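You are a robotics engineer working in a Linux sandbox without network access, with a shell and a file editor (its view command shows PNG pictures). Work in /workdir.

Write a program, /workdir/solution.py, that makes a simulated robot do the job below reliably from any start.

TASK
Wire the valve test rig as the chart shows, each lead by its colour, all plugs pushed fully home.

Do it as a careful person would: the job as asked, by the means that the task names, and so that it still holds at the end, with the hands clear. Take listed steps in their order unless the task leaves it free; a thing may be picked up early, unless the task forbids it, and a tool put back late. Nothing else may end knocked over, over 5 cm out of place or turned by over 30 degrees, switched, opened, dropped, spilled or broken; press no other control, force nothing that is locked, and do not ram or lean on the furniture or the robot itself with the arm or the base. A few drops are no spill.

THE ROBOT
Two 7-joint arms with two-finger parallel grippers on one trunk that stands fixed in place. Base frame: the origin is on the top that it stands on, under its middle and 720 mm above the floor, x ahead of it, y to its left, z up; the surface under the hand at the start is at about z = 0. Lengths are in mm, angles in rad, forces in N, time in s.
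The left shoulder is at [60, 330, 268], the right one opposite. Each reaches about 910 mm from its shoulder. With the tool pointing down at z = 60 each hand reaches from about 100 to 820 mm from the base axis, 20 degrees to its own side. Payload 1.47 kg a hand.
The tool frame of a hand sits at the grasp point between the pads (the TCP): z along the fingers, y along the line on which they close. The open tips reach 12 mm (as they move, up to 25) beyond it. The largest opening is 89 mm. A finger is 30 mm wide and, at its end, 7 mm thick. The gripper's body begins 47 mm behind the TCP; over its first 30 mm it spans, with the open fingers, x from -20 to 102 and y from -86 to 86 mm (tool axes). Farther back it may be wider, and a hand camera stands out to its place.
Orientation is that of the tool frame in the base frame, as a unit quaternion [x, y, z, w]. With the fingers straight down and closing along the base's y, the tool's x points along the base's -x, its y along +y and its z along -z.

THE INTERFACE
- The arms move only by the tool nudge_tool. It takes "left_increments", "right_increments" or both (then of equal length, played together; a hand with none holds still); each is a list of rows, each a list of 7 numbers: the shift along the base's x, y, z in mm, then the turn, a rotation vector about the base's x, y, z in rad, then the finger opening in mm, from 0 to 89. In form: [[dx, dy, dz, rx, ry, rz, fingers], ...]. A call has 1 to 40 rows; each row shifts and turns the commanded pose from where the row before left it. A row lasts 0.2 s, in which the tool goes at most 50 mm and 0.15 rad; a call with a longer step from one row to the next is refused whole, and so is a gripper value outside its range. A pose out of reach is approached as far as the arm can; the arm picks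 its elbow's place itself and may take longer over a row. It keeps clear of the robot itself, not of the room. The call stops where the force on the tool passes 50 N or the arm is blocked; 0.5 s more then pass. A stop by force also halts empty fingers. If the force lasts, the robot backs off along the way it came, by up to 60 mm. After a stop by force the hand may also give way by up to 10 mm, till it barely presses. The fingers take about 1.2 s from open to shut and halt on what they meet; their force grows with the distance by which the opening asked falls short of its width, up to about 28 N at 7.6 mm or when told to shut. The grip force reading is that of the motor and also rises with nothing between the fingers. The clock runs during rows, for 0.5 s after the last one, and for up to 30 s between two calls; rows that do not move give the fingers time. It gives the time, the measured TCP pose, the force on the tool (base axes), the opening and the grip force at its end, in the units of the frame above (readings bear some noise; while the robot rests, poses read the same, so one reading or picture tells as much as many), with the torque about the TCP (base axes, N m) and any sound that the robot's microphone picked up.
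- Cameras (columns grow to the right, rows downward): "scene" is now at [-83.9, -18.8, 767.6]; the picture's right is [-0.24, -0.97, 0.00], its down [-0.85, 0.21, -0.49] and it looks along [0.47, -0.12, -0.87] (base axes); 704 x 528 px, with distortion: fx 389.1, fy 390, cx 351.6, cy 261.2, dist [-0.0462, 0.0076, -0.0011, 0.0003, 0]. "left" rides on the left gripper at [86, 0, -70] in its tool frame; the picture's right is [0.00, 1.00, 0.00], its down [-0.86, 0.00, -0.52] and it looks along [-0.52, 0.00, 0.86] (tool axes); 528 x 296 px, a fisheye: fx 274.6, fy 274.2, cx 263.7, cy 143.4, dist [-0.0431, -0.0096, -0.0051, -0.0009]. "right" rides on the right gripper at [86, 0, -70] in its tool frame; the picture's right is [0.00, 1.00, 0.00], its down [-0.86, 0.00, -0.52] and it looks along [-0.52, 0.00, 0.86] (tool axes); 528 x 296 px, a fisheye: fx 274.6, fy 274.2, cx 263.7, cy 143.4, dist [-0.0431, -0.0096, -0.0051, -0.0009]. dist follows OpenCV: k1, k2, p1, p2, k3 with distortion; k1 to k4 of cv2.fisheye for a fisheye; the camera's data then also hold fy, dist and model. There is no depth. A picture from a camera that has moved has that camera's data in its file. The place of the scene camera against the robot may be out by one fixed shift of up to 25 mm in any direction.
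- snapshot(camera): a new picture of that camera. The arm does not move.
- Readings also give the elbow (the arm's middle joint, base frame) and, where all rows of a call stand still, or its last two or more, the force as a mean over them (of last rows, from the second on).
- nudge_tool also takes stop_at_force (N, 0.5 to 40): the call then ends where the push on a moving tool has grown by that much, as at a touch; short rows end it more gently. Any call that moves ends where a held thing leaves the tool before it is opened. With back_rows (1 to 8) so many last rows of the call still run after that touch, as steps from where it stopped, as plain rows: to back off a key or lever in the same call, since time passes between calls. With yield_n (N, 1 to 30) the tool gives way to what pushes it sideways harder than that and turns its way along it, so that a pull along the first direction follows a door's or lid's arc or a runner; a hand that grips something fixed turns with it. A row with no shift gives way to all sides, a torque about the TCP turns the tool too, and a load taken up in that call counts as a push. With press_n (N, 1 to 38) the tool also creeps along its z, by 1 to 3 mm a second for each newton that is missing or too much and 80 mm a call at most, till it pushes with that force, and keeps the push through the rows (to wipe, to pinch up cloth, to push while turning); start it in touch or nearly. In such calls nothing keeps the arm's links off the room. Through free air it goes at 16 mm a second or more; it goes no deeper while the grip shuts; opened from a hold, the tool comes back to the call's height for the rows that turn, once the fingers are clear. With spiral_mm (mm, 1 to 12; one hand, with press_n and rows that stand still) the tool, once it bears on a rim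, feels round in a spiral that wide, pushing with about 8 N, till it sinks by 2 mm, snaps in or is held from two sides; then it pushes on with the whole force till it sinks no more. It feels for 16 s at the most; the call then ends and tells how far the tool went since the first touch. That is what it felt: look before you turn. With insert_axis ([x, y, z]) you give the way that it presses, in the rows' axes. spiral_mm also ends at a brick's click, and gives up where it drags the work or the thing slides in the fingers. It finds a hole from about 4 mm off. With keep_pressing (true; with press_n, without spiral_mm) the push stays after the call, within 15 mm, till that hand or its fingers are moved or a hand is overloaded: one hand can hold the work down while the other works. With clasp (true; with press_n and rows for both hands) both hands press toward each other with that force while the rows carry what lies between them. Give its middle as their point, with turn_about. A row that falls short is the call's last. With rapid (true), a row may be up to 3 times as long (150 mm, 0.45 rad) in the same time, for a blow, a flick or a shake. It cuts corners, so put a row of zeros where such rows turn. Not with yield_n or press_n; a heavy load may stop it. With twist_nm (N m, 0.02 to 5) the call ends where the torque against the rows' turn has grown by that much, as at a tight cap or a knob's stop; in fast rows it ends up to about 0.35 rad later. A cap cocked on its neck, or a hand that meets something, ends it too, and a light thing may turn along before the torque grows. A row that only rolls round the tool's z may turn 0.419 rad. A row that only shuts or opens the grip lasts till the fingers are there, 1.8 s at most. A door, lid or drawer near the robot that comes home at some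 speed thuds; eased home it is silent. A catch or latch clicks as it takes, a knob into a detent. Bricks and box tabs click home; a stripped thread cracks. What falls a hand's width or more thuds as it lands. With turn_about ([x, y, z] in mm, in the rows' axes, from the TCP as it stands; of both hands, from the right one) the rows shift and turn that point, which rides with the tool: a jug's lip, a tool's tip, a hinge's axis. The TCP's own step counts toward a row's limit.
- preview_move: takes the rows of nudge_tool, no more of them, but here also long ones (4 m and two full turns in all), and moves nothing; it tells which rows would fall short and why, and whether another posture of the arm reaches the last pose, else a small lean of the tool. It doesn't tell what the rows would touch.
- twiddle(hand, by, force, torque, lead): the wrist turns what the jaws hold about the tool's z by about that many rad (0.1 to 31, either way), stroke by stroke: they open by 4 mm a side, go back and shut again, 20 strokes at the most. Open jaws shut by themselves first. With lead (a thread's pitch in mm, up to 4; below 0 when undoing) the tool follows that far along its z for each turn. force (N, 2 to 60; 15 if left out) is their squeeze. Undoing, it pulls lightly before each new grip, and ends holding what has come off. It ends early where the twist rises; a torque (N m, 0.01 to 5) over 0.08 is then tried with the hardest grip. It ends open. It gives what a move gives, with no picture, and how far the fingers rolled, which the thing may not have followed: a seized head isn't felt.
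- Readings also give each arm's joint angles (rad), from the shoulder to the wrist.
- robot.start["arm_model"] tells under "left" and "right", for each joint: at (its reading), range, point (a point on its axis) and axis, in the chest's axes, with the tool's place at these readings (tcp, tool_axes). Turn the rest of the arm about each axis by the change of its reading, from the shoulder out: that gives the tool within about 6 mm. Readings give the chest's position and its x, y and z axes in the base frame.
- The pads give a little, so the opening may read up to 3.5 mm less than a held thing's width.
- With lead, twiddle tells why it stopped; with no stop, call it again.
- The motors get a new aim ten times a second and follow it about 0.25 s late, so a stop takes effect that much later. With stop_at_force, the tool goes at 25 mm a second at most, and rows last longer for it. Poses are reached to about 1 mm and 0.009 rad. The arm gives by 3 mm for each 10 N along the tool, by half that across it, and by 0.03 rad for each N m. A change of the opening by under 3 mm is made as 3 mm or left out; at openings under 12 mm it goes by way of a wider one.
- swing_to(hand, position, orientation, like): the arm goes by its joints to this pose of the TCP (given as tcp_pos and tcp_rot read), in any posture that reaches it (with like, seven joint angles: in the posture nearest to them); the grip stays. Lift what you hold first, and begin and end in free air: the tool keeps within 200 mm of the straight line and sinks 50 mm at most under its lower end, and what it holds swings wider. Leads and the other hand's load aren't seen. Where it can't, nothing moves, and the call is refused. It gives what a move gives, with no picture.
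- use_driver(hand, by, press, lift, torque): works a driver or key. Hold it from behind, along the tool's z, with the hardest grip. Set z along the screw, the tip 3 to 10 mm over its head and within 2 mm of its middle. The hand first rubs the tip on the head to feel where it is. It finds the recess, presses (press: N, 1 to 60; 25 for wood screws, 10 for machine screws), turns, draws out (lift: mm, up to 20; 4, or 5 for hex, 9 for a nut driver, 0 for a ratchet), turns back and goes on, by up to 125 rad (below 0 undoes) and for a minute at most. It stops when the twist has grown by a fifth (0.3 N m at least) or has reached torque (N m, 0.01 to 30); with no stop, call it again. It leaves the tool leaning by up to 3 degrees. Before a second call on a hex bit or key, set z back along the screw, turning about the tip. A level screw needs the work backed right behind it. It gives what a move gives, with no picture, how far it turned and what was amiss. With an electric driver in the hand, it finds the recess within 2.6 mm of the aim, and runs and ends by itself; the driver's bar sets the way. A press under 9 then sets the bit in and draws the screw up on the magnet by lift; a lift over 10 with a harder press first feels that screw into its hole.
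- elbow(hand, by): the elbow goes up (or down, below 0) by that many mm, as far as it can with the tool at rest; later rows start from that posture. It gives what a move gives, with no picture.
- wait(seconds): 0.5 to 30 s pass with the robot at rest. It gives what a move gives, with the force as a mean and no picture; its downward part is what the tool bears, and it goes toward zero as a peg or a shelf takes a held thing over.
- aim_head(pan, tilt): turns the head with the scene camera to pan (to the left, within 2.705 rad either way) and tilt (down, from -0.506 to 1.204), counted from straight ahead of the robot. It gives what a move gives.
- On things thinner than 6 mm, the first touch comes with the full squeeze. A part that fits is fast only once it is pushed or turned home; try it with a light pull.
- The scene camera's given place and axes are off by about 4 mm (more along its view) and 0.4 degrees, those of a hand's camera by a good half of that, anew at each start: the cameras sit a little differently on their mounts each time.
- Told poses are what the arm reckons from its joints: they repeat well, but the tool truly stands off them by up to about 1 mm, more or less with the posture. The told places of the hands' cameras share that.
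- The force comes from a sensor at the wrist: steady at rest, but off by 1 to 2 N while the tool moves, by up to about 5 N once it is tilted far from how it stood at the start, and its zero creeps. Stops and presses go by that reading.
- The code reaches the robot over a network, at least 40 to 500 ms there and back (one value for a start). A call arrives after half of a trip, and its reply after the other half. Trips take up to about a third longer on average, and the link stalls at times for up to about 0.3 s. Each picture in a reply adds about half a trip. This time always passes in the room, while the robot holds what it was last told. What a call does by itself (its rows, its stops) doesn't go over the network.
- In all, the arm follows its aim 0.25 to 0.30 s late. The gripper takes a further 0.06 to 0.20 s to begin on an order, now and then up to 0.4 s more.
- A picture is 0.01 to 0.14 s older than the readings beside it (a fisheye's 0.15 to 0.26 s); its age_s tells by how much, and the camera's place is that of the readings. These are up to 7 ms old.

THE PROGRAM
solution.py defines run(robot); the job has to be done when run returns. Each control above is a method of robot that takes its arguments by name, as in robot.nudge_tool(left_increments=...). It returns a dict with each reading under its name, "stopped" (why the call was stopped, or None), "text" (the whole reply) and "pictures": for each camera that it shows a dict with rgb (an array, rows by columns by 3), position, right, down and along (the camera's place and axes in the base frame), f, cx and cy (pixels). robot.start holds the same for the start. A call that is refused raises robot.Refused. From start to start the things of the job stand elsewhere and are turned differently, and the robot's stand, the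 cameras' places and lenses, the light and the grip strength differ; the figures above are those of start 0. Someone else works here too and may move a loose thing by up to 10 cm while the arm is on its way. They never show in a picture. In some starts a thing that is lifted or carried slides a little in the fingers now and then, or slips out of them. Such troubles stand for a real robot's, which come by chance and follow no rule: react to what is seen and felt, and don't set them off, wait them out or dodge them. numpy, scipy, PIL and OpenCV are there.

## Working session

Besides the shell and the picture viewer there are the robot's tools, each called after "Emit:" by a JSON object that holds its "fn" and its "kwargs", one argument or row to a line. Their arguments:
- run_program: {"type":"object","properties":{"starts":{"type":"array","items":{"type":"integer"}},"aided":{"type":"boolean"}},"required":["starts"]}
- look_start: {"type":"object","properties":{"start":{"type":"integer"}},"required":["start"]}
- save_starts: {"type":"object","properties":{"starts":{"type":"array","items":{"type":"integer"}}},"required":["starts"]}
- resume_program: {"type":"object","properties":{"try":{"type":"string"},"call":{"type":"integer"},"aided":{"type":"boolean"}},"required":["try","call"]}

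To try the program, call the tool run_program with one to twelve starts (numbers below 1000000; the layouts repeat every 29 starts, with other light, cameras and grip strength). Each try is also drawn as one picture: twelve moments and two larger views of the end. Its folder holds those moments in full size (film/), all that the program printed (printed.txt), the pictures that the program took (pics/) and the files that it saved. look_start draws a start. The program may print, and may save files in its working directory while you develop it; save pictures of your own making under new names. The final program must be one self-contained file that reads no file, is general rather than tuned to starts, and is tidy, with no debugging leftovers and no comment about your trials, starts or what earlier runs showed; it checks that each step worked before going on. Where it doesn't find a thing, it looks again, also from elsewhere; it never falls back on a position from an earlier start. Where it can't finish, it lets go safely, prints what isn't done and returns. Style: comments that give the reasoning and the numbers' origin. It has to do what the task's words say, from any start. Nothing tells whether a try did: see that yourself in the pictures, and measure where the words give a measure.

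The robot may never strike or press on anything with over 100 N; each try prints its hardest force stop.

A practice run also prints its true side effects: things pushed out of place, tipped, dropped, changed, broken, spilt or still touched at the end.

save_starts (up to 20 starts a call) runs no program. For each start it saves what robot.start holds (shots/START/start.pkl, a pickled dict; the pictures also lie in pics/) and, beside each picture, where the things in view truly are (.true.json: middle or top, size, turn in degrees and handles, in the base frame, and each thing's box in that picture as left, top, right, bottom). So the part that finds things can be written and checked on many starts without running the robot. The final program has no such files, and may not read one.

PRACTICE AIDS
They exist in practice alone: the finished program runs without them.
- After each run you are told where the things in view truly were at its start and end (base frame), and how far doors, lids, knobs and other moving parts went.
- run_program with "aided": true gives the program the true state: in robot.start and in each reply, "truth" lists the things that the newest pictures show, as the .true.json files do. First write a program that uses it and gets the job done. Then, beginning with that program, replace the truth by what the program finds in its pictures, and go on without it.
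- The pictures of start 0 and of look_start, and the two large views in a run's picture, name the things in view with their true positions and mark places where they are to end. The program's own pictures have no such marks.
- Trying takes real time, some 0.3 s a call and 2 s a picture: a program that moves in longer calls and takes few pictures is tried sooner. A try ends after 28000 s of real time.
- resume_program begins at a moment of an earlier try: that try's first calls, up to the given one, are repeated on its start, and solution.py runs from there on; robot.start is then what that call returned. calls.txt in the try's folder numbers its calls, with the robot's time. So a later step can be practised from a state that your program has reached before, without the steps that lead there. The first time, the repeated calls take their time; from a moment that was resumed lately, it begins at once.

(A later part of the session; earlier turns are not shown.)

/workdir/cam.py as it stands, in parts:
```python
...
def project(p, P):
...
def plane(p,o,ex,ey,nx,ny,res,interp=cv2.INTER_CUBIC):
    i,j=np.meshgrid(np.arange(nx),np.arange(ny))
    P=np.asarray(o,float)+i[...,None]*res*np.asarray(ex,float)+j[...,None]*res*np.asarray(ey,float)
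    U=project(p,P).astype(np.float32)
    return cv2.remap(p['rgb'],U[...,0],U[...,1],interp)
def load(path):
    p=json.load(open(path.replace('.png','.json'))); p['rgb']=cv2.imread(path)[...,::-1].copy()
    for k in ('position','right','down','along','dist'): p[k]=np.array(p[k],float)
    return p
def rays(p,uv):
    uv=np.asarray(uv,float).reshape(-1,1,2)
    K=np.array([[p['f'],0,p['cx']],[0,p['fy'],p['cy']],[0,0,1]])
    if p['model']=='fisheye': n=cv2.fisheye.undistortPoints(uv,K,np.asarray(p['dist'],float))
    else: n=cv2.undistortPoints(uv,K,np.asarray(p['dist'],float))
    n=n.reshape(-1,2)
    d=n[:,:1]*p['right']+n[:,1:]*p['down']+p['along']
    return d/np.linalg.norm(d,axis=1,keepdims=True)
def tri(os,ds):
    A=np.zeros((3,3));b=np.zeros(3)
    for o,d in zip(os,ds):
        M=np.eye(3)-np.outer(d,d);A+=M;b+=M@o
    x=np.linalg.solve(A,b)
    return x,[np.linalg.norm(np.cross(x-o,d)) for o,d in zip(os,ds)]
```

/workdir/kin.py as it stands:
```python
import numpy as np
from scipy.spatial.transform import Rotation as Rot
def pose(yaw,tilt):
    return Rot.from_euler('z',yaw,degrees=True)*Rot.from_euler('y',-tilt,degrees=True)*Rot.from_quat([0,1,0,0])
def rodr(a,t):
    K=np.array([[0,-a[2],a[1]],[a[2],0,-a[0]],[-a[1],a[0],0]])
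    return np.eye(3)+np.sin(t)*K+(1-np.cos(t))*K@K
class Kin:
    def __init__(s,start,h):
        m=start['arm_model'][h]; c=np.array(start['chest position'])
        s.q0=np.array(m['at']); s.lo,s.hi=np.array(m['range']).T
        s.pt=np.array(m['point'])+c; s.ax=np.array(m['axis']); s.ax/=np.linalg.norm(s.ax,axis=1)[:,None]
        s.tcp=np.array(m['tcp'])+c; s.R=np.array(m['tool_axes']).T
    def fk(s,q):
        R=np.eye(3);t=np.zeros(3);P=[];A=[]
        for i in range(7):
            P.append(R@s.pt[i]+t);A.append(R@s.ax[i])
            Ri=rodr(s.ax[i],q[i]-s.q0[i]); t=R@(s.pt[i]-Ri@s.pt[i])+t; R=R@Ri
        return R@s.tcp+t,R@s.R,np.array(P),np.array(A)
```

Emit:
{"fn": "run_program", "kwargs": {
  "starts": [0]
}}

```text
start 0: the program ran to its end; ended at 75 s after 51 calls; force stops 0; side effects: none; picture: runs/005_start0/film.png
truly, at the start (base frame, mm): black lead middle [288.0, -375.0, 3.0]; black plug middle [298.0, -186.0, 8.0], turned 7.0 degrees; black plug middle [277.0, -563.0, 8.0], turned 39.0 degrees; black lead middle [202.0, 99.0, 3.0]; black plug middle [197.0, -89.0, 8.0], turned 163.0 degrees; black plug middle [203.0, 288.0, 8.0], turned 171.0 degrees; red lead middle [375.0, 128.0, 3.0]; red plug middle [364.0, -50.0, 7.0], turned 171.0 degrees; red plug middle [384.0, 306.0, 7.0], turned 162.0 degrees; red lead middle [164.0, -257.0, 3.0]; red plug middle [160.0, -78.0, 7.0], turned 56.0 degrees; red plug middle [166.0, -435.0, 7.0], turned 41.0 degrees; teal lead middle [291.0, 119.0, 3.0]; teal plug middle [268.0, -60.0, 7.0], turned 11.0 degrees; teal plug middle [313.0, 298.0, 7.0], turned 167.0 degrees; yellow lead middle [363.0, -415.0, 3.0]
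truly, at the end (base frame, mm): black lead middle [288.0, -375.0, 3.0]; black plug middle [298.0, -186.0, 8.0], turned 7.0 degrees; black plug middle [277.0, -563.0, 8.0], turned 39.0 degrees; black lead middle [202.0, 99.0, 3.0]; black plug middle [197.0, -89.0, 8.0], turned 163.0 degrees; black plug middle [203.0, 288.0, 8.0], turned 171.0 degrees; red lead middle [375.0, 128.0, 3.0]; red plug middle [364.0, -50.0, 7.0], turned 171.0 degrees; red plug middle [384.0, 306.0, 7.0], turned 162.0 degrees; red lead middle [164.0, -257.0, 3.0]; red plug middle [160.0, -78.0, 7.0], turned 56.0 degrees; red plug middle [166.0, -435.0, 7.0], turned 41.0 degrees; teal lead middle [291.0, 119.0, 3.0]; teal plug middle [268.0, -60.0, 7.0], turned 11.0 degrees; teal plug middle [313.0, 298.0, 7.0], turned 167.0 degrees; yellow lead middle [363.0, -415.0, 3.0]
 -0.01, 0.01]
move left [325, 50, 45] -> [325.2, 50.0, 45.3] [-0.001, 0.995, 0.0, -0.103] None 55.6 [0.0, 0.2, -0.1] 13.9 [0.501, 0.171, 0.251, 2.417, 0.15, 0.716, -2.51]
move left [250, 50, 150] -> [249.5, 50.0, 149.3] [0.0, 1.0, 0.0, 0.001] None 57.2 [-0.1, 0.1, -0.1] 13.9 [0.613, -0.36, 0.361, 2.62, 0.162, 0.866, -2.293]
move left [200, 0, 420] -> [200.4, 1.1, 420.2] [-0.706, 0.708, -0.004, -0.003] None 60.6 [-0.1, 0.2, -0.2] 13.9 [0.304, -0.48, 0.602, 1.843, 0.271, 1.691, -0.688]
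move left [200, 0, 420] -> [200.4, -0.9, 419.6] [0.0, 1.0, 0.0, 0.003] None 64.1 [-0.1, 0.1, 0.0] 13.9 [0.653, -0.391, 0.382, 1.84, 0.14, 1.662, -2.119]
move left [200, 0, 420] -> [200.8, -0.0, 420.4] [-0.002, 1.0, 0.001, -0.002] None 65.7 [0.0, 0.0, 0.1] 30.0 [0.651, -0.386, 0.379, 1.833, 0.143, 1.672, -2.119]
move left [250, 0, 200] -> [249.3, 0.8, 199.3] [0.707, -0.707, -0.002, 0.001] None 69.2 [-0.1, -0.1, -0.3] 30.0 [0.323, -0.342, 0.677, 2.395, 0.251, 1.037, -0.73]
[100, 0, 25] {'stopped': None, 'text': 'every row is in reach', 'every row is in reach': '', 'pictures': {}}
[120, 0, 25] {'stopped': None, 'text': 'every row is in reach', 'every row is in reach': '', 'pictures': {}}
[140, 0, 25] {'stopped': None, 'text': 'every row is in reach', 'every row is in reach': '', 'pictures': {}}
[200, 290, 25] {'stopped': None, 'text': 'left hand would fall short: row 7, 8 (row 7: joint 4 at its end (1 is at the shoulder); short by 7.0 mm and 0.0 rad; no clear posture reaches the last pose from here; it does with the tool turned by [-0.192, 0.192, 0.0] rad about the base axes)', 'left hand would fall short': 'row 7, 8 (row 7: joint 4 at its end (1 is at the shoulder); short by 7.0 mm and 0.0 rad; no clear posture reaches the last pose from here; it does with the tool turned by [-0.192, 0.192, 0.0] rad about the base axes)', 'pictures': {}}
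[200, 200, 25] {'stopped': None, 'text': 'every row is in reach', 'every row is in reach': '', 'pictures': {}}
[250, 290, 25] {'stopped': None, 'text': 'every row is in reach', 'every row is in reach': '', 'pictures': {}}
[300, 300, 25] {'stopped': None, 'text': 'every row is in reach', 'every row is in reach': '', 'pictures': {}}
move left [250, 0, 200] -> [251.2, -0.7, 200.3] [1.0, -0.002, 0.001, 0.001] None 73.4 [-0.2, -0.1, 0.0] 30.0 [0.003, -0.469, 0.953, 2.377, 0.429, 1.089, 0.689]
move left [250, 0, 200] -> [249.6, -0.3, 200.9] [0.984, 0.001, -0.175, -0.002] None 74.9 [-0.1, 0.4, 0.0] 30.0 [-0.08, -0.161, 0.934, 2.208, 0.4, 1.304, 0.674]
```

```bash
cd /workdir; grep -A1 ', 5\] ->' runs/005_start0/printed.txt | cut -c1-230; python3 -c "
import cv2,numpy as np,glob
fs=sorted(glob.glob('runs/005_start0/pics/*.png'))[3:]; print(fs)
from cam import *
a=[]
for f in fs:
    if 'scene' in f:
        p=load(f); u=project(p,np.array([[200,0,450.]]))[0]
        a.append(cv2.resize(cv2.getRectSubPix(cv2.imread(f),(220,220),tuple(u)),(528,528),interpolation=cv2.INTER_CUBIC))
b=[cv2.imread(f) for f in fs if 'left' in f]
cv2.imwrite('v/a.png',np.vstack([np.hstack(a),np.hstack(b)]))
"
```

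```text
move left [325, 50, 5] -> [325.0, 49.6, 22.9] [0.0, 1.0, 0.0, 0.0] stopped in row 14 (left hand): the force on the tool changed by as much as was asked; the commanded pose now lies on the row's line, as far along as the tool got 1
   rest [325.0, 49.6, 22.9] [0.0, 0.1, 0.3] [-0.01, -0.04, 0.0]
--
move left [325, 50, 5] -> [325.3, 49.8, 24.8] [0.0, 1.0, 0.0, 0.0] stopped in row 13 (left hand): the force on the tool changed by as much as was asked; the commanded pose now lies on the row's line, as far along as the tool got 1
   rest [325.3, 49.8, 24.9] [0.0, 0.1, 0.0] [-0.02, 0.0, 0.0]
--
move left [325, 50, 5] -> [325.2, 50.2, 25.1] [0.0, 1.0, 0.0, 0.0] stopped in row 12 (left hand): the force on the tool changed by as much as was asked; the commanded pose now lies on the row's line, as far along as the tool got 2
   rest [325.1, 50.3, 25.1] [0.2, 0.0, 0.5] [-0.01, 0.0, 0.0]
--
move left [325, 50, 5] -> [325.9, 49.7, 24.5] [0.0, 1.0, -0.002, 0.001] stopped in row 12 (left hand): the force on the tool changed by as much as was asked; the commanded pose now lies on the row's line, as far along as the tool 
   rest [325.9, 49.7, 24.5] [-0.1, 0.4, 0.3] [-0.03, 0.0, 0.0]
--
move left [325, 50, 5] -> [325.0, 49.9, 27.6] [0.0, 0.995, 0.001, 0.102] stopped in row 11 (left hand): the force on the tool changed by as much as was asked; the commanded pose now lies on the row's line, as far along as the tool
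   rest [325.1, 49.9, 27.6] [-0.4, 0.3, 0.5] [-0.04, -0.03, 0.0]
--
move left [325, 50, 5] -> [325.8, 49.4, 28.8] [0.001, 0.985, 0.001, 0.173] stopped in row 10 (left hand): the force on the tool changed by as much as was asked; the commanded pose now lies on the row's line, as far along as the to
   rest [325.8, 49.3, 28.8] [-0.2, 0.2, 0.6] [0.0, -0.02, 0.0]
--
move left [325, 50, 5] -> [325.4, 49.7, 27.9] [-0.001, 0.995, 0.0, -0.104] stopped in row 11 (left hand): the force on the tool changed by as much as was asked; the commanded pose now lies on the row's line, as far along as the to
   rest [325.4, 49.7, 27.9] [-0.1, 0.3, 0.5] [-0.02, -0.01, 0.01]
['runs/005_start0/pics/041_left.png', 'runs/005_start0/pics/044_scene.png', 'runs/005_start0/pics/046_scene.png', 'runs/005_start0/pics/048_scene.png', 'runs/005_start0/pics/059_left.png', 'runs/005_start0/pics/061_left.png']
```

View /workdir/v/a.png

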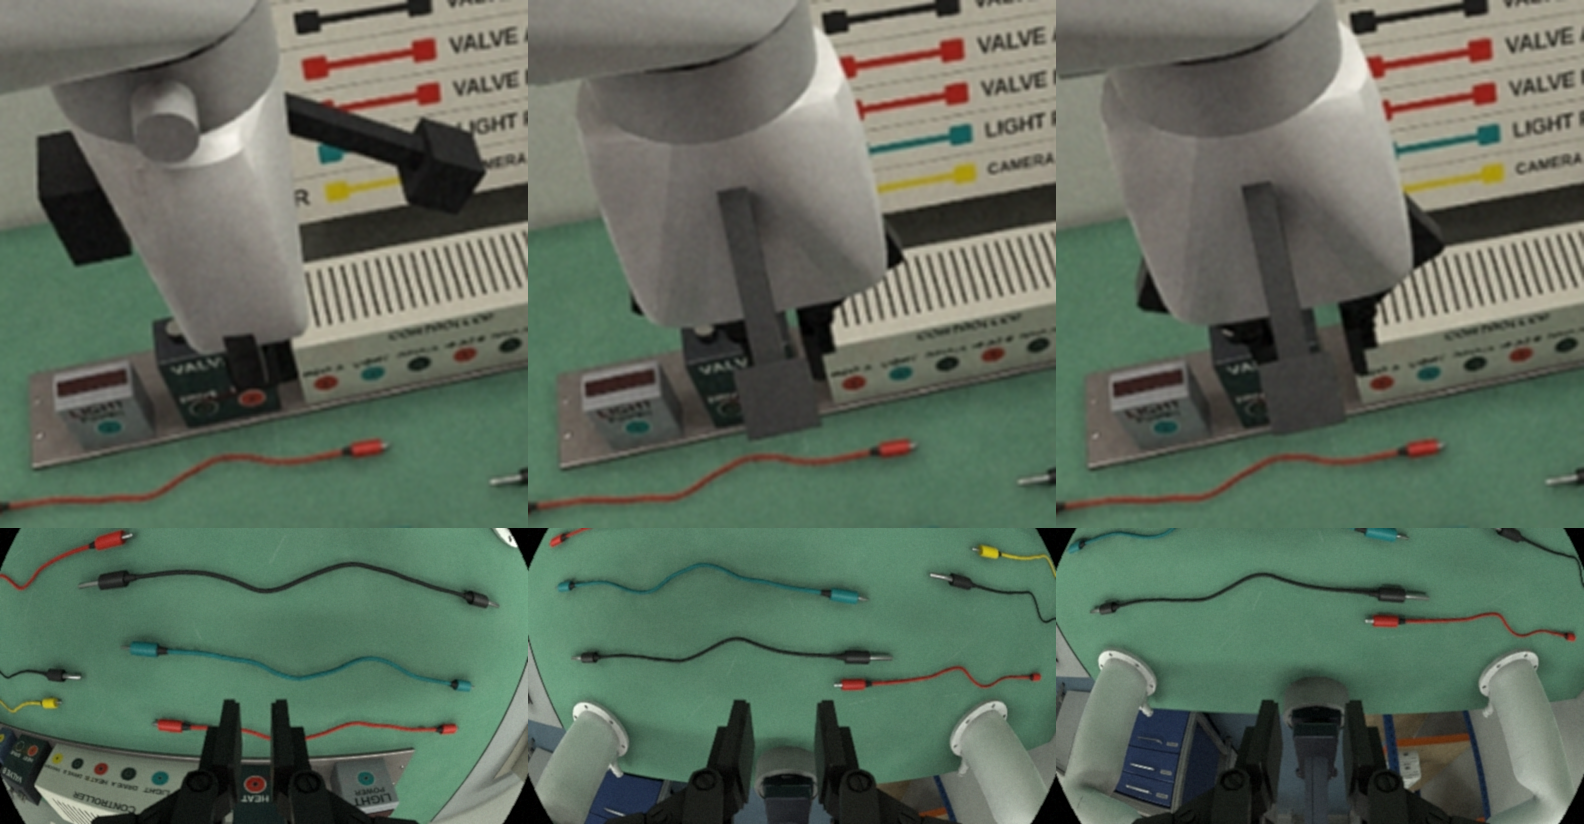

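```bash
cd /workdir; python3 -c "
from cam import *
def grid(im,o,res,sx,sy,step=50):
    im=np.clip(im[...,::-1]*1.2,0,255).astype(np.uint8).copy()
    h,w=im.shape[:2]
    for v in range(-1200,1200,step):
        i=int((v-o[0])*sx/res); j=int((v-o[1])*sy/res)
        if 0<=i<w: cv2.line(im,(i,0),(i,8),(0,255,255)); cv2.putText(im,str(v),(i-12,20),0,0.35,(0,255,255))
        if 0<=j<h: cv2.line(im,(0,j),(8,j),(0,255,255)); cv2.putText(im,str(v),(10,j+4),0,0.35,(0,255,255))
    return im
p=load('runs/005_start0/pics/044_scene.png')
a=grid(plane(p,[185,110,620],[0,-1,0],[0,0,-1],460,480,0.5),(110,620),0.5,-1,-1,20)
p=load('shots/9/pics/000_scene.png')
b=grid(plane(p,[800,800,0],[0,-1,0],[-1,0,0],800,480,2),(800,800),2,-1,-1,100)
p=load('runs/004_start0/pics/002_scene.png')
c=grid(plane(p,[800,700,0],[0,-1,0],[-1,0,0],800,480,2),(700,800),2,-1,-1,100)
p=load('shots/0/pics/000_left.png')
d=grid(plane(p,[650,250,115],[0,-1,0],[-1,0,0],460,480,0.7),(250,650),0.7,-1,-1,50)
cv2.imwrite('v/a.png',np.vstack([np.hstack([a,b]),np.hstack([d,c])]))
P='shots/0/pics/000_'
def T(o):
    ps=[load(P+f+'.png') for f,_,_ in o]
    return tri([p['position'] for p in ps],[rays(p,[u,v])[0] for p,(_,u,v) in zip(ps,o)])
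print('syrA',T([('scene',248,188),('left',249,165)]))
print('syrB',T([('scene',444,152),('right',182,162)]))
print('knobA',T([('scene',234,210),('left',288,135)]))
print('chart BL',T([('scene',241,175),('left',271,197)]))
print('chart BR',T([('scene',414,142),('right',215,192),('left',48,184)]))
print('ctrl top FL',T([('scene',279,209),('left',215,112)]))
print('cam lens',T([('scene',475,168),('right',122,134)]))
"
```

```text
syrA (array([420.0884659 ,  50.20589516, 213.59613478]), [np.float64(9.618867548412409), np.float64(9.618867548412364)])
syrB (array([ 521.70712365, -398.14726873,   83.24712934]), [np.float64(2.366430247152667), np.float64(2.3664302471527896)])
knobA (array([462.15848773,  95.84305954, 100.07313026]), [np.float64(10.796877308840354), np.float64(10.79687730884035)])
chart BL (array([463.64371431,  64.68701007, 203.583312  ]), [np.float64(7.647589002298929), np.float64(7.64758900229882)])
chart BR (array([ 554.73687799, -338.58561034,  109.61283255]), [np.float64(12.676100853474967), np.float64(8.862334275209948), np.float64(5.852261572057955)])
ctrl top FL (array([419.01728833,   7.63667916, 128.04155698]), [np.float64(4.299607160042771), np.float64(4.299607160042797)])
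cam lens (array([ 445.75329454, -452.17736451,  112.63656089]), [np.float64(17.92068392258725), np.float64(17.92068392258725)])
```

View /workdir/v/a.png

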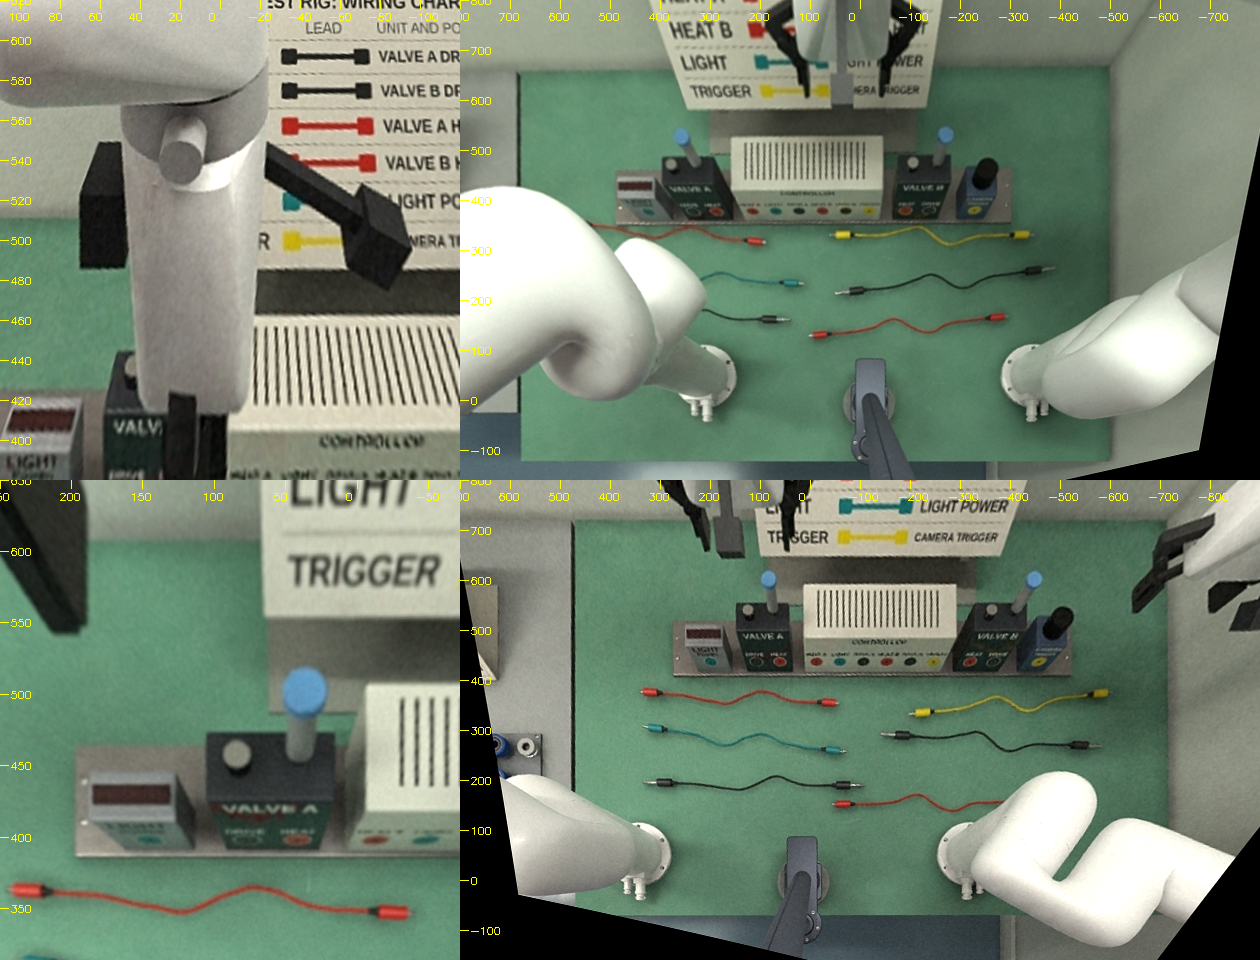

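```bash
cd /workdir; cat >> kin.py <<'EOF'

def ik_all(h,p,R,n=72):
    """closed form over the wrist's swing: all postures (elbow-up family) for tool pose; returns q[N,7], elbow, wrist"""
    pass
def ik_num(k,p,R,q,fix=None,it=40):
    q=np.array(q,float)
    for _ in range(it):
        t,Rt,P,A=k.fk(q)
        e=np.r_[p-t,300*Rot.from_matrix(R@Rt.T).as_rotvec()]
        if np.abs(e).max()<0.05: return q
        J=np.vstack([np.cross(A,t-P).T,300*A.T])
        if fix is not None: J[:,fix]=0
        dq=J.T@np.linalg.solve(J@J.T+25*np.eye(6),e)
        q+=dq*min(1,0.4/np.abs(dq).max())
    return None
EOF
python3 -c "
from kin import *
import pickle
np.set_printoptions(precision=2,suppress=True,linewidth=150)
d=pickle.load(open('shots/0/start.pkl','rb'))
k=Kin(d,'right')
for p in ([335,-218,54],[400,-313,54],[360,-313,54],[400,-453,54],[400,-538,54],[360,-538,54]):
    print(p); q=np.array([0.2,-0.3,0,2.5,0,0.6,-3.0])
    for q3 in (0,-0.3,-0.6,-0.9,-1.2,-1.5):
        q[2]=q3; q=ik_num(k,np.array(p,float),pose(0,15).as_matrix(),q,fix=2,it=200)
        if q is None: print('fail');break
        P=k.fk(q)[2]; print('   ',q,P[3],P[4])
"
```

```text
[335, -218, 54]
    [ 0.34 -0.29  0.    3.03 -0.51  0.18 -2.32] [  27.36 -341.5   563.78] [ 221.35 -273.86  279.06]
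    [ 0.57 -0.29 -0.3   3.01 -0.77  0.22 -2.13] [  37.8  -362.62  563.18] [ 231.93 -282.24  281.88]
    [ 0.82 -0.32 -0.6   2.98 -0.97  0.29 -1.99] [  47.84 -386.95  560.06] [ 240.95 -287.27  284.29]
    [ 1.1  -0.39 -0.9   2.96 -1.15  0.39 -1.87] [  59.58 -421.16  551.52] [ 249.33 -290.56  286.54]
    [ 1.38 -0.61 -1.2   2.93 -1.36  0.62 -1.75] [  79.39 -487.83  519.82] [ 257.9  -292.75  288.84]
    [ 1.65 -1.83 -1.5   2.93 -1.82  1.8  -1.77] [ 135.58 -608.83  195.89] [ 256.51 -292.47  288.46]
[400, -313, 54]
    [ 0.04 -0.15  0.    2.92 -0.09  0.1  -3.01] [  69.65 -329.76  565.64] [ 263.36 -322.74  272.88]
    [ 0.27 -0.15 -0.3   2.92 -0.33  0.11 -2.85] [  70.74 -343.22  565.31] [ 265.94 -335.16  273.57]
    [ 0.52 -0.16 -0.6   2.9  -0.55  0.13 -2.69] [  71.88 -357.49  564.29] [ 270.04 -346.04  274.67]
    [ 0.78 -0.19 -0.9   2.88 -0.76  0.16 -2.54] [  72.73 -375.3   562.06] [ 275.64 -356.04  276.18]
    [ 1.04 -0.27 -1.2   2.84 -1.    0.24 -2.36] [  72.25 -405.75  555.75] [ 283.92 -366.41  278.4 ]
    [ 1.33 -1.01 -1.5   2.78 -1.55  0.93 -2.08] [  52.28 -581.62  427.14] [ 300.25 -379.29  282.74]
[360, -313, 54]
    [ 0.04 -0.29  0.    3.06 -0.1   0.11 -3.  ] [  27.27 -331.46  563.99] [ 223.44 -323.4   272.9 ]
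    [ 0.22 -0.29 -0.3   3.04 -0.5   0.13 -2.74] [  29.61 -352.68  563.38] [ 228.64 -342.84  274.3 ]
    [ 0.44 -0.3  -0.6   3.01 -0.8   0.18 -2.53] [  31.3  -376.21  560.79] [ 236.16 -356.8   276.31]
    [ 0.69 -0.36 -0.9   2.98 -1.05  0.26 -2.35] [  30.57 -407.46  554.05] [ 244.35 -366.85  278.51]
    [ 0.95 -0.53 -1.2   2.94 -1.29  0.44 -2.19] [  23.88 -465.89  530.54] [ 253.36 -374.75  280.92]
    [ 1.21 -1.55 -1.5   2.93 -1.72  1.43 -2.13] [   6.02 -622.71  277.24] [ 257.2  -377.42  281.95]
[400, -453, 54]
    [-0.3  -0.07  0.    2.82  0.49  0.17 -3.92] [  89.1  -339.2   564.23] [ 283.64 -399.93  278.33]
    [-0.02 -0.08 -0.3   2.83  0.39  0.15 -3.85] [  86.06 -346.24  564.21] [ 280.22 -403.84  277.4 ]
    [ 0.25 -0.1  -0.6   2.83  0.26  0.15 -3.75] [  82.13 -355.12  563.91] [ 275.92 -409.61  276.25]
    [ 0.5  -0.12 -0.9   2.84  0.05  0.14 -3.6 ] [  76.39 -368.03  562.91] [ 270.31 -419.43  274.76]
    [ 0.72 -0.18 -1.2   2.83 -0.28  0.15 -3.36] [  67.63 -388.46  559.91] [ 264.5  -436.54  273.19]
    [ 0.91 -0.32 -1.5   2.78 -0.82  0.23 -2.97] [  47.2  -432.58  547.29] [ 263.84 -466.08  273.03]
[400, -538, 54]
    [-0.53  0.03  0.    2.67  0.56  0.25 -4.2 ] [ 113.74 -361.81  559.18] [ 300.21 -471.79  282.76]
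    [-0.23  0.04 -0.3   2.66  0.59  0.26 -4.22] [ 115.68 -359.01  559.11] [ 301.61 -471.    283.13]
    [ 0.08  0.04 -0.6   2.66  0.62  0.27 -4.25] [ 118.13 -355.42  558.96] [ 303.35 -470.07  283.59]
    [ 0.38  0.06 -0.9   2.65  0.68  0.28 -4.29] [ 122.2  -349.39  558.58] [ 306.13 -468.69  284.33]
    [ 0.7   0.12 -1.2   2.64  0.82  0.32 -4.39] [ 133.03 -332.79  556.68] [ 312.96 -465.95  286.18]
fail
[360, -538, 54]
    [-0.59 -0.06  0.    2.77  0.61  0.25 -4.31] [  89.8  -350.    563.63] [ 267.07 -468.26  284.59]
    [-0.3  -0.06 -0.3   2.77  0.56  0.24 -4.27] [  86.27 -354.39  563.64] [ 264.64 -469.42  283.94]
    [-0.01 -0.07 -0.6   2.78  0.49  0.23 -4.22] [  81.7  -359.99  563.49] [ 261.36 -471.14  283.06]
    [ 0.27 -0.1  -0.9   2.79  0.37  0.22 -4.13] [  74.28 -368.86  562.91] [ 255.84 -474.54  281.59]
    [ 0.51 -0.16 -1.2   2.8   0.09  0.2  -3.93] [  59.18 -386.57  560.38] [ 244.56 -483.98  278.57]
    [ 0.68 -0.31 -1.5   2.78 -0.51  0.24 -3.5 ] [  25.96 -424.85  548.24] [ 227.37 -511.43  273.99]
```

```bash
cd /workdir; cat >> kin.py <<'EOF'

LO=np.array([-3.05433,-2.02458,-3.05433,-0.05236,-3.05433,-1.65806,-3.05433]);HI=np.array([3.05433,2.05949,3.05433,3.15905,3.05433,3.10669,3.05433])
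UP=np.array([52.5,0,293.]);FORE=np.array([-77.5,0,342.5]);HAND=np.array([-76.,0,246.9])
def Ry(t): return rodr([0,1,0],t)
def Rz(t): return rodr([0,0,1],t)
def ik(h,p,R,q7):
    sg=1 if h=='right' else -1
    S=np.array([60,-330.*sg,268])
    R6=R@Rz(-np.pi-sg*q7); W=p-R6@HAND; d=W-S; L=np.linalg.norm(d)
    a,b=np.linalg.norm(UP),np.linalg.norm(FORE)
    c=(L*L-a*a-b*b)/(2*a*b)
    if abs(c)>1: return []
    q4=np.arccos(c)+np.arctan2(UP[0],UP[2])-np.arctan2(FORE[0],FORE[2])
    v=(UP+Ry(q4)@FORE)/L; u=d/L
    y=np.array([0,1.,0]); n=np.cross(v,y)
    f=Ry(q4)[:,2]; fv,fn=f@v,f@n
    a6=R6[:,1]; e1=a6-(a6@u)*u; m=np.linalg.norm(e1); e1/=m; e2=np.cross(u,e1)
    c=-fv*(u@a6)/(fn*m)
    if abs(c)>1: return []
    out=[]
    for s in (1,-1):
        N=c*e1+s*np.sqrt(1-c*c)*e2; Y=np.cross(N,u)
        R3=np.c_[u,Y,N]@np.c_[v,y,n].T
        M=(R3@Ry(q4)).T@R6
        q5=np.arctan2(-M[0,1],M[1,1]); q6=np.arctan2(-M[2,0],M[2,2])
        for t in (1,-1):
            q2=t*np.arccos(np.clip(R3[2,2],-1,1)); q1=np.arctan2(t*R3[1,2],t*R3[0,2]); q3=np.arctan2(t*R3[2,1],-t*R3[2,0])
            q=np.array([sg*q1,q2,sg*q3,q4,sg*q5,q6,q7])
            if (q>LO).all() and (q<HI).all(): out.append((q,S+R3@UP,W))
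    return out
EOF
python3 -c "
from kin import *
import pickle
np.set_printoptions(precision=2,suppress=True,linewidth=150)
d=pickle.load(open('shots/0/start.pkl','rb'))
k=Kin(d,'right')
for p in ([400,-313,54],[400,-453,54],[400,-538,54],[360,-538,54]):
    print(p)
    for q7 in (-2.9,-2.6,-2.3,-1.8,-1.2,-.6,0,.6,1.2,1.8,2.3):
        for q,E,W in ik('right',np.array(p,float),pose(0,15).as_matrix(),q7):
            if E[2]>330 and abs(q[0])<1.9: print('   ',q,E.round(),W.round(),np.abs(k.fk(q)[0]-p).max().round(1))
"
```

```text
[400, -313, 54]
    [ 0.19 -0.15 -0.2   2.92 -0.26  0.11 -2.9 ] [  70. -339.  565.] [ 265. -331.  273.] 0.2
    [ 0.68 -0.17 -0.78  2.89 -0.67  0.15 -2.6 ] [  72. -368.  563.] [ 273. -352.  276.] 0.2
    [ 1.11 -0.32 -1.28  2.83 -1.09  0.29 -2.3 ] [  71. -422.  551.] [ 287. -370.  279.] 0.2
    [ 1.25  0.48 -1.49  2.56 -1.96 -0.57 -1.2 ] [ 154. -214.  525.] [ 363. -384.  300.] 0.2
    [-1.9  -0.48  1.65  2.56 -1.96 -0.57 -1.2 ] [ 154. -214.  525.] [ 363. -384.  300.] 0.3
    [ 0.92  0.21 -1.03  2.45 -2.56 -0.37 -0.6 ] [ 150. -287.  549.] [ 397. -356.  309.] 0.2
    [-0.55  0.17  0.75  2.43  2.67 -0.36  0.6 ] [ 153. -345.  550.] [ 397. -270.  309.] 0.2
    [-1.04  0.36  1.38  2.53  2.1  -0.49  1.2 ] [ 161. -401.  539.] [ 363. -242.  300.] 0.2
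    [-1.14 -0.52  1.44  2.8   1.28  0.45  2.3 ] [  48. -181.  525.] [ 287. -256.  279.] 0.3
[400, -453, 54]
    [ 0.93 -0.37 -1.53  2.77 -0.92  0.27 -2.9 ] [  41. -444.  542.] [ 265. -471.  273.] 0.2
    [ 0.97 -0.91 -1.58  2.71 -1.42  0.74 -2.6 ] [ -27. -550.  448.] [ 273. -492.  276.] 0.2
    [ 0.73  1.31 -1.58  2.5  -1.48 -1.42 -1.8 ] [ 306. -181.  345.] [ 319. -527.  288.] 0.2
    [ 0.71  0.89 -1.49  2.5  -1.66 -1.03 -1.8 ] [ 268. -219.  449.] [ 319. -527.  288.] 0.2
    [ 0.07  0.25 -0.66  2.37 -2.42 -0.45 -1.2 ] [ 173. -355.  542.] [ 363. -524.  300.] 0.2
    [-0.7   0.22  0.25  2.31 -2.98 -0.39 -0.6 ] [ 156. -393.  543.] [ 397. -496.  309.] 0.2
    [-1.19  0.3   0.9   2.33  2.76 -0.4   0.  ] [ 142. -424.  538.] [ 410. -453.  312.] 0.2
    [-1.49  0.5   1.35  2.42  2.18 -0.53  0.6 ] [ 124. -476.  520.] [ 397. -410.  309.] 0.2
    [ 1.65 -0.5  -1.8   2.42  2.18 -0.53  0.6 ] [ 124. -476.  520.] [ 397. -410.  309.] 0.2
    [ 1.42  0.51 -1.64  2.72  1.31  0.57  1.8 ] [ 133. -200.  526.] [ 319. -379.  288.] 0.2
    [-1.72 -0.51  1.5   2.72  1.31  0.57  1.8 ] [ 133. -200.  526.] [ 319. -379.  288.] 0.3
    [-0.63 -0.08  0.34  2.81  0.58  0.18  2.3 ] [  92. -331.  564.] [ 287. -396.  279.] 0.2
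[400, -538, 54]
    [ 0.92 -0.84 -1.68  2.57 -1.28  0.66 -2.9 ] [ -33. -539.  459.] [ 265. -556.  273.] 0.2
    [ 0.22  0.62 -1.16  2.29 -1.92 -0.81 -1.8 ] [ 254. -335.  494.] [ 319. -612.  288.] 0.2
    [-0.53  0.34 -0.23  2.17 -2.6  -0.51 -1.2 ] [ 179. -414.  527.] [ 363. -609.  300.] 0.2
    [-1.46  0.51  1.04  2.19  2.5  -0.53  0.  ] [ 123. -492.  510.] [ 410. -538.  312.] 0.2
    [ 1.68 -0.51 -2.1   2.19  2.5  -0.53  0.  ] [ 123. -492.  510.] [ 410. -538.  312.] 0.2
    [-1.72  1.16  1.55  2.31  1.72 -1.06  0.6 ] [  71. -604.  384.] [ 397. -495.  309.] 0.1
    [ 1.42 -1.16 -1.59  2.31  1.72 -1.06  0.6 ] [  71. -604.  384.] [ 397. -495.  309.] 0.3
    [ 0.83  0.2  -1.32  2.62  0.95  0.38  1.8 ] [ 145. -313.  553.] [ 319. -464.  288.] 0.2
    [-1.85  0.1   1.26  2.69  0.26  0.21  2.3 ] [  96. -386.  558.] [ 287. -481.  279.] 0.2
    [ 1.3  -0.1  -1.88  2.69  0.26  0.21  2.3 ] [  96. -386.  558.] [ 287. -481.  279.] 0.2
[360, -538, 54]
    [ 0.72 -1.25 -1.58  2.66 -1.49  1.03 -2.9 ] [-115. -552.  361.] [ 225. -556.  273.] 0.2
    [ 0.07  0.41 -1.04  2.38 -2.09 -0.65 -1.8 ] [ 204. -366.  526.] [ 279. -612.  288.] 0.2
    [-0.81  0.26 -0.01  2.28 -2.7  -0.46 -1.2 ] [ 146. -421.  538.] [ 323. -609.  300.] 0.2
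    [-1.38  0.33  0.73  2.26  3.02 -0.44 -0.6 ] [ 119. -452.  533.] [ 357. -581.  309.] 0.2
    [ 1.76 -0.33 -2.41  2.26  3.02 -0.44 -0.6 ] [ 119. -452.  533.] [ 357. -581.  309.] 0.2
    [-1.7   0.49  1.21  2.32  2.46 -0.5   0.  ] [  89. -489.  518.] [ 370. -538.  312.] 0.2
    [ 1.44 -0.49 -1.94  2.32  2.46 -0.5   0.  ] [  89. -489.  518.] [ 370. -538.  312.] 0.2
    [-1.87  1.2   1.61  2.44  1.69 -1.09  0.6 ] [  30. -605.  377.] [ 357. -495.  309.] 0.1
    [ 1.27 -1.2  -1.53  2.44  1.69 -1.09  0.6 ] [  30. -605.  377.] [ 357. -495.  309.] 0.3
    [ 1.42  0.12 -1.97  2.74  0.85  0.33  1.8 ] [ 110. -323.  561.] [ 279. -464.  288.] 0.2
    [-1.73 -0.12  1.17  2.74  0.85  0.33  1.8 ] [ 110. -323.  561.] [ 279. -464.  288.] 0.2
    [ 0.46 -0.15 -1.14  2.8   0.16  0.2   2.3 ] [  63. -382.  561.] [ 247. -481.  279.] 0.2
```

```bash
cd /workdir; python3 -c "
from cam import *
import glob
ims=[]
for h in ('left','right'):
    fs=[f for f in sorted(glob.glob(f'runs/004_start0/pics/*{h}.png'))][:7 if h=='left' else 6]
    m=np.max([cv2.GaussianBlur(cv2.imread(f),(0,0),0.6) for f in fs],0)
    p=load(fs[0])
    c=cv2.resize(m[175:296,80:440],None,fx=4,fy=4,interpolation=cv2.INTER_CUBIC)
    c=np.clip(255*(c/255.)**0.6,0,255).astype(np.uint8)
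    tcp=np.array([387.2,57.1,321.1]) if h=='left' else np.array([372.4,-274.6,342.1])
    pts=np.array([[x,s*y,z] for s in (-1,1) for x in (-15,15) for y in (44.4,51.4) for z in (12,-20)])
    for u in project(p,tcp+pts*[-1,1,-1]): cv2.circle(c,(int((u[0]-80+.5)*4),int((u[1]-175+.5)*4)),2,(0,0,255),-1)
    ims.append(c)
m=np.mean([cv2.imread(f) for f in glob.glob('shots/*/pics/000_left.png')+glob.glob('shots/*/pics/000_right.png')],0).astype(np.uint8)
cv2.imwrite('v/a.png',np.vstack(ims))
from scipy.spatial.transform import Rotation as Rot
np.set_printoptions(precision=4,suppress=True)
for s in range(3):
  d=pickle.load(open(f'shots/{s}/start.pkl','rb'))
  for h in ('left','right'):
    p=d['pictures'][h];R=Rot.from_quat(d[h+'_tcp_rot']).as_matrix()
    print(R.T@(p['position']-d[h+'_tcp_pos']),R.T@p['along'],p['cx'],p['cy'],p['dist'])
"
```

```text
[ 85.3  -0.6 -70.8] [-0.5172 -0.0013  0.8558] 263.7 143.4 [-0.0431 -0.0096 -0.0051 -0.0009]
[ 85.8   0.1 -71.8] [-0.5174 -0.0015  0.8558] 263.7 143.4 [-0.0431 -0.0096 -0.0051 -0.0009]
[ 85.5006  -0.229  -70.6   ] [-0.5167  0.0001  0.8562] 263.7 143.4 [-0.0431 -0.0096 -0.0051 -0.0009]
[ 86.2      0.0286 -71.9   ] [-0.5169 -0.0007  0.8561] 263.7 143.4 [-0.0431 -0.0096 -0.0051 -0.0009]
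[ 85.5      0.5414 -70.6991] [-0.516  -0.0006  0.8566] 263.7 143.4 [-0.0431 -0.0096 -0.0051 -0.0009]
[ 85.9  -0.2 -71.2] [-0.5163  0.0001  0.8564] 263.7 143.4 [-0.0431 -0.0096 -0.0051 -0.0009]
```

View /workdir/v/a.png

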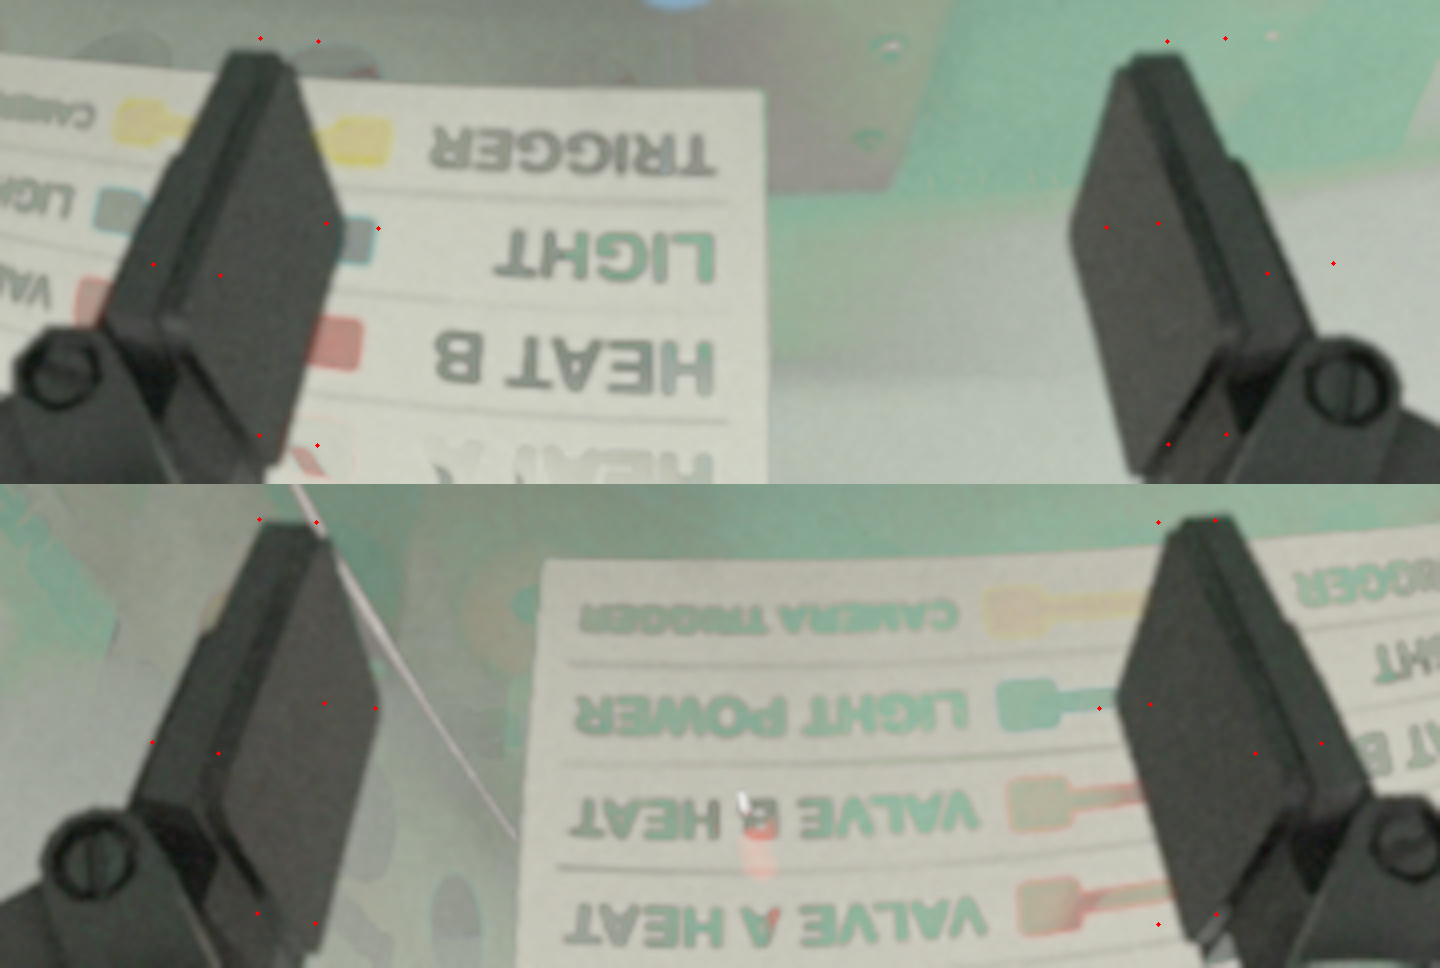

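```bash
cd /workdir; mkdir -p src; cat > src/a_base.py <<'EOF'
import cv2
import numpy as np
from scipy import ndimage, optimize, sparse
from scipy.sparse import csgraph
from scipy.spatial.transform import Rotation

HANDS = ("left", "right")
SIDE = {"left": 1.0, "right": -1.0}
X, Y, Z = np.eye(3)


def vec(*values):
    return np.array(values, float)


def unit(v):
    return v / np.linalg.norm(v, axis=-1, keepdims=True)


def wrap(angle):
    return (angle + np.pi) % (2 * np.pi) - np.pi


def turn(axis, angle):
    """Rotation matrix about a unit axis; a stack of them for an array of angles."""
    return Rotation.from_rotvec(np.multiply.outer(angle, axis)).as_matrix()


def heading(yaw):
    return vec(np.cos(yaw), np.sin(yaw), 0.0)


def tool_axes(yaw, tilt, roll=0.0):
    """Tool frame for a plug that points along yaw: the fingers close across it and lean
    forward by tilt, the camera is behind it, and roll leans the hand about the plug."""
    return turn(Z, yaw) @ turn(X, roll) @ turn(Y, -tilt) @ np.diag([-1.0, 1.0, -1.0])


# ---------------------------------------------------------------------------- kinematics

# Link offsets with all joints at zero, read off robot.start["arm_model"]. The joints turn
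# about z, y, z, y, z, y, z; on the left arm the z joints count the other way.
UPPER_ARM = vec(52.5, 0.0, 293.0)
FOREARM = vec(-77.5, 0.0, 342.5)
WRIST_TO_TCP = vec(-76.0, 0.0, 246.9)
JOINT_LOW = vec(-3.054, -2.024, -3.054, -0.052, -3.054, -1.658, -3.054)
JOINT_HIGH = vec(3.054, 2.059, 3.054, 3.159, 3.054, 3.106, 3.054)


def shoulder(hand):
    return vec(60.0, 330.0 * SIDE[hand], 268.0)


def forward(hand, joints):
    """Elbow, wrist, TCP and tool axes for rows of seven joint angles."""
    q = np.atleast_2d(joints) * np.where(np.arange(7) % 2, 1.0, -SIDE[hand])
    frame = turn(Z, q[:, 0]) @ turn(Y, q[:, 1]) @ turn(Z, q[:, 2])
    elbow = shoulder(hand) + frame @ UPPER_ARM
    frame = frame @ turn(Y, q[:, 3])
    wrist = elbow + frame @ FOREARM
    frame = frame @ turn(Z, q[:, 4]) @ turn(Y, q[:, 5])
    return elbow, wrist, wrist + frame @ WRIST_TO_TCP, frame @ turn(Z, q[:, 6] + np.pi)


def postures(hand, tcp, axes, step=0.05):
    """All postures that reach a pose, sampled over the last joint. That joint fixes the wrist
    point, the wrist's distance fixes the elbow's bend, and the arm then swivels about the
    shoulder-wrist line until the axes of joints 5 and 6 are square."""
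    sign = -SIDE[hand]
    q7 = np.arange(-2.95, 2.951, step)
    frame6 = axes @ turn(Z, -np.pi - sign * q7)
    line = tcp - frame6 @ WRIST_TO_TCP - shoulder(hand)
    a, b = np.linalg.norm(UPPER_ARM), np.linalg.norm(FOREARM)
    cos_bend = ((line ** 2).sum(1) - a * a - b * b) / (2 * a * b)
    q4 = (np.arccos(np.clip(cos_bend, -1, 1)) + np.arctan2(UPPER_ARM[0], UPPER_ARM[2])
          - np.arctan2(FOREARM[0], FOREARM[2]))
    bend = turn(Y, q4)
    along, local = unit(line), unit(UPPER_ARM + bend @ FOREARM)
    normal = np.cross(local, Y)
    axis5, axis6 = bend[:, :, 2], frame6[:, :, 1]
    lengthwise = (axis6 * along).sum(1)
    e1 = unit(axis6 - lengthwise[:, None] * along)
    cos_swivel = (-(axis5 * local).sum(1) * lengthwise
                  / ((axis5 * normal).sum(1) * (axis6 * e1).sum(1)))
    solvable = (abs(cos_bend) < 1) & (abs(cos_swivel) < 1)
    sin_swivel = np.sqrt(np.clip(1 - cos_swivel ** 2, 0, 1))
    found = []
    for way in (1, -1):
        n = cos_swivel[:, None] * e1 + way * sin_swivel[:, None] * np.cross(along, e1)
        frame3 = (np.stack([along, np.cross(n, along), n], 2)
                  @ np.stack([local, np.broadcast_to(Y, local.shape), normal], 1))
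        rest = (frame3 @ bend).transpose(0, 2, 1) @ frame6
        for lean in (1, -1):
            q = np.stack([sign * np.arctan2(lean * frame3[:, 1, 2], lean * frame3[:, 0, 2]),
                          lean * np.arccos(np.clip(frame3[:, 2, 2], -1, 1)),
                          sign * np.arctan2(lean * frame3[:, 2, 1], -lean * frame3[:, 2, 0]),
                          q4,
                          sign * np.arctan2(-rest[:, 0, 1], rest[:, 1, 1]),
                          np.arctan2(-rest[:, 2, 0], rest[:, 2, 2]),
                          q7], 1)
            found.append(q[solvable & ((q > JOINT_LOW + 0.04) & (q < JOINT_HIGH - 0.04)).all(1)])
    return np.concatenate(found)
EOF
cat > src/x_collect.py <<'EOF'

import time
def run(robot):
    t0=time.time()
    st={'r':robot.start}
    def swing(h,p,R):
        r=st['r']; q0=np.array(r[h+'_joint angles'])
        Q=postures(h,np.array(p,float),R); E,W,_,_=forward(h,Q)
        c=(abs(E[:,1]-shoulder(h)[1])/100)**2+np.maximum(abs(Q[:,6])-2.5,0)*3+(Q[:,6]>0.8)*20+(abs(Q[:,4])>1.6)*20+(abs(Q[:,0])>1.7)*20+(abs(Q[:,2])>1.7)*20+(E[:,2]<450)*20
        q=Q[c.argmin()]
        try:
            r=robot.swing_to(hand=h,position=[float(v) for v in p],orientation=Rotation.from_matrix(R).as_quat().tolist(),like=q.tolist()); st['r']=r
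            print('swing',h,np.round(p),q.round(2),'->',r[h+'_tcp_pos'],r['stopped'],r['time'],r[h+'_joint angles'],r[h+'_elbow'],round(time.time()-t0,1))
        except robot.Refused as e: print('refused',h,p,e)
    d=np.radians
    for h in HANDS: swing(h,[270,270*SIDE[h],450],tool_axes(d(20)*SIDE[h],d(-10)))
    st['r']=robot.aim_head(pan=0.0,tilt=1.15)
    p=robot.snapshot(camera='scene')['pictures']['scene']
    for h in HANDS: robot.snapshot(camera=h)
    # rough rig centre: the controller's pale top
    i,j=np.meshgrid(np.arange(300),np.arange(100))
    P=np.stack([560-2.*j,300-2.5*i,100+0*i],-1)-p['position']
    u=(P@p['right'])/(P@p['along'])*p['f']+p['cx']; v=(P@p['down'])/(P@p['along'])*p['fy']+p['cy']
    im=cv2.remap(p['rgb'],u.astype('f4'),v.astype('f4'),1).astype('f4')
    g=im[...,0]; e=abs(cv2.Sobel(g,-1,1,0))-abs(cv2.Sobel(g,-1,0,1))
    e=cv2.blur(e,(85,30)); jj,ii=np.unravel_index(e.argmax(),e.shape)
    yc=300-2.5*ii; xp=560-2*jj-50; print('rig',xp,yc)
    for h in HANDS:
        s=SIDE[h]
        for y in (330,110):
            swing(h,[xp-125,yc+s*y,230],tool_axes(0,d(-20)))
            robot.snapshot(camera=h)
        swing(h,[xp-190,yc+s*60,150],tool_axes(0,d(-15)))
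        robot.snapshot(camera=h)
        for y,x,z in ((0,75,75),(110,75,75),(225,75,75),(150,110,130)):
            swing(h,[xp-x,yc+s*y,z],tool_axes(0,d(15)))
            robot.snapshot(camera=h)
        swing(h,[270,270*s,450],tool_axes(d(20)*s,d(-10)))
EOF
cat src/a_base.py src/x_collect.py > solution.py
```

```text
(no output)
```

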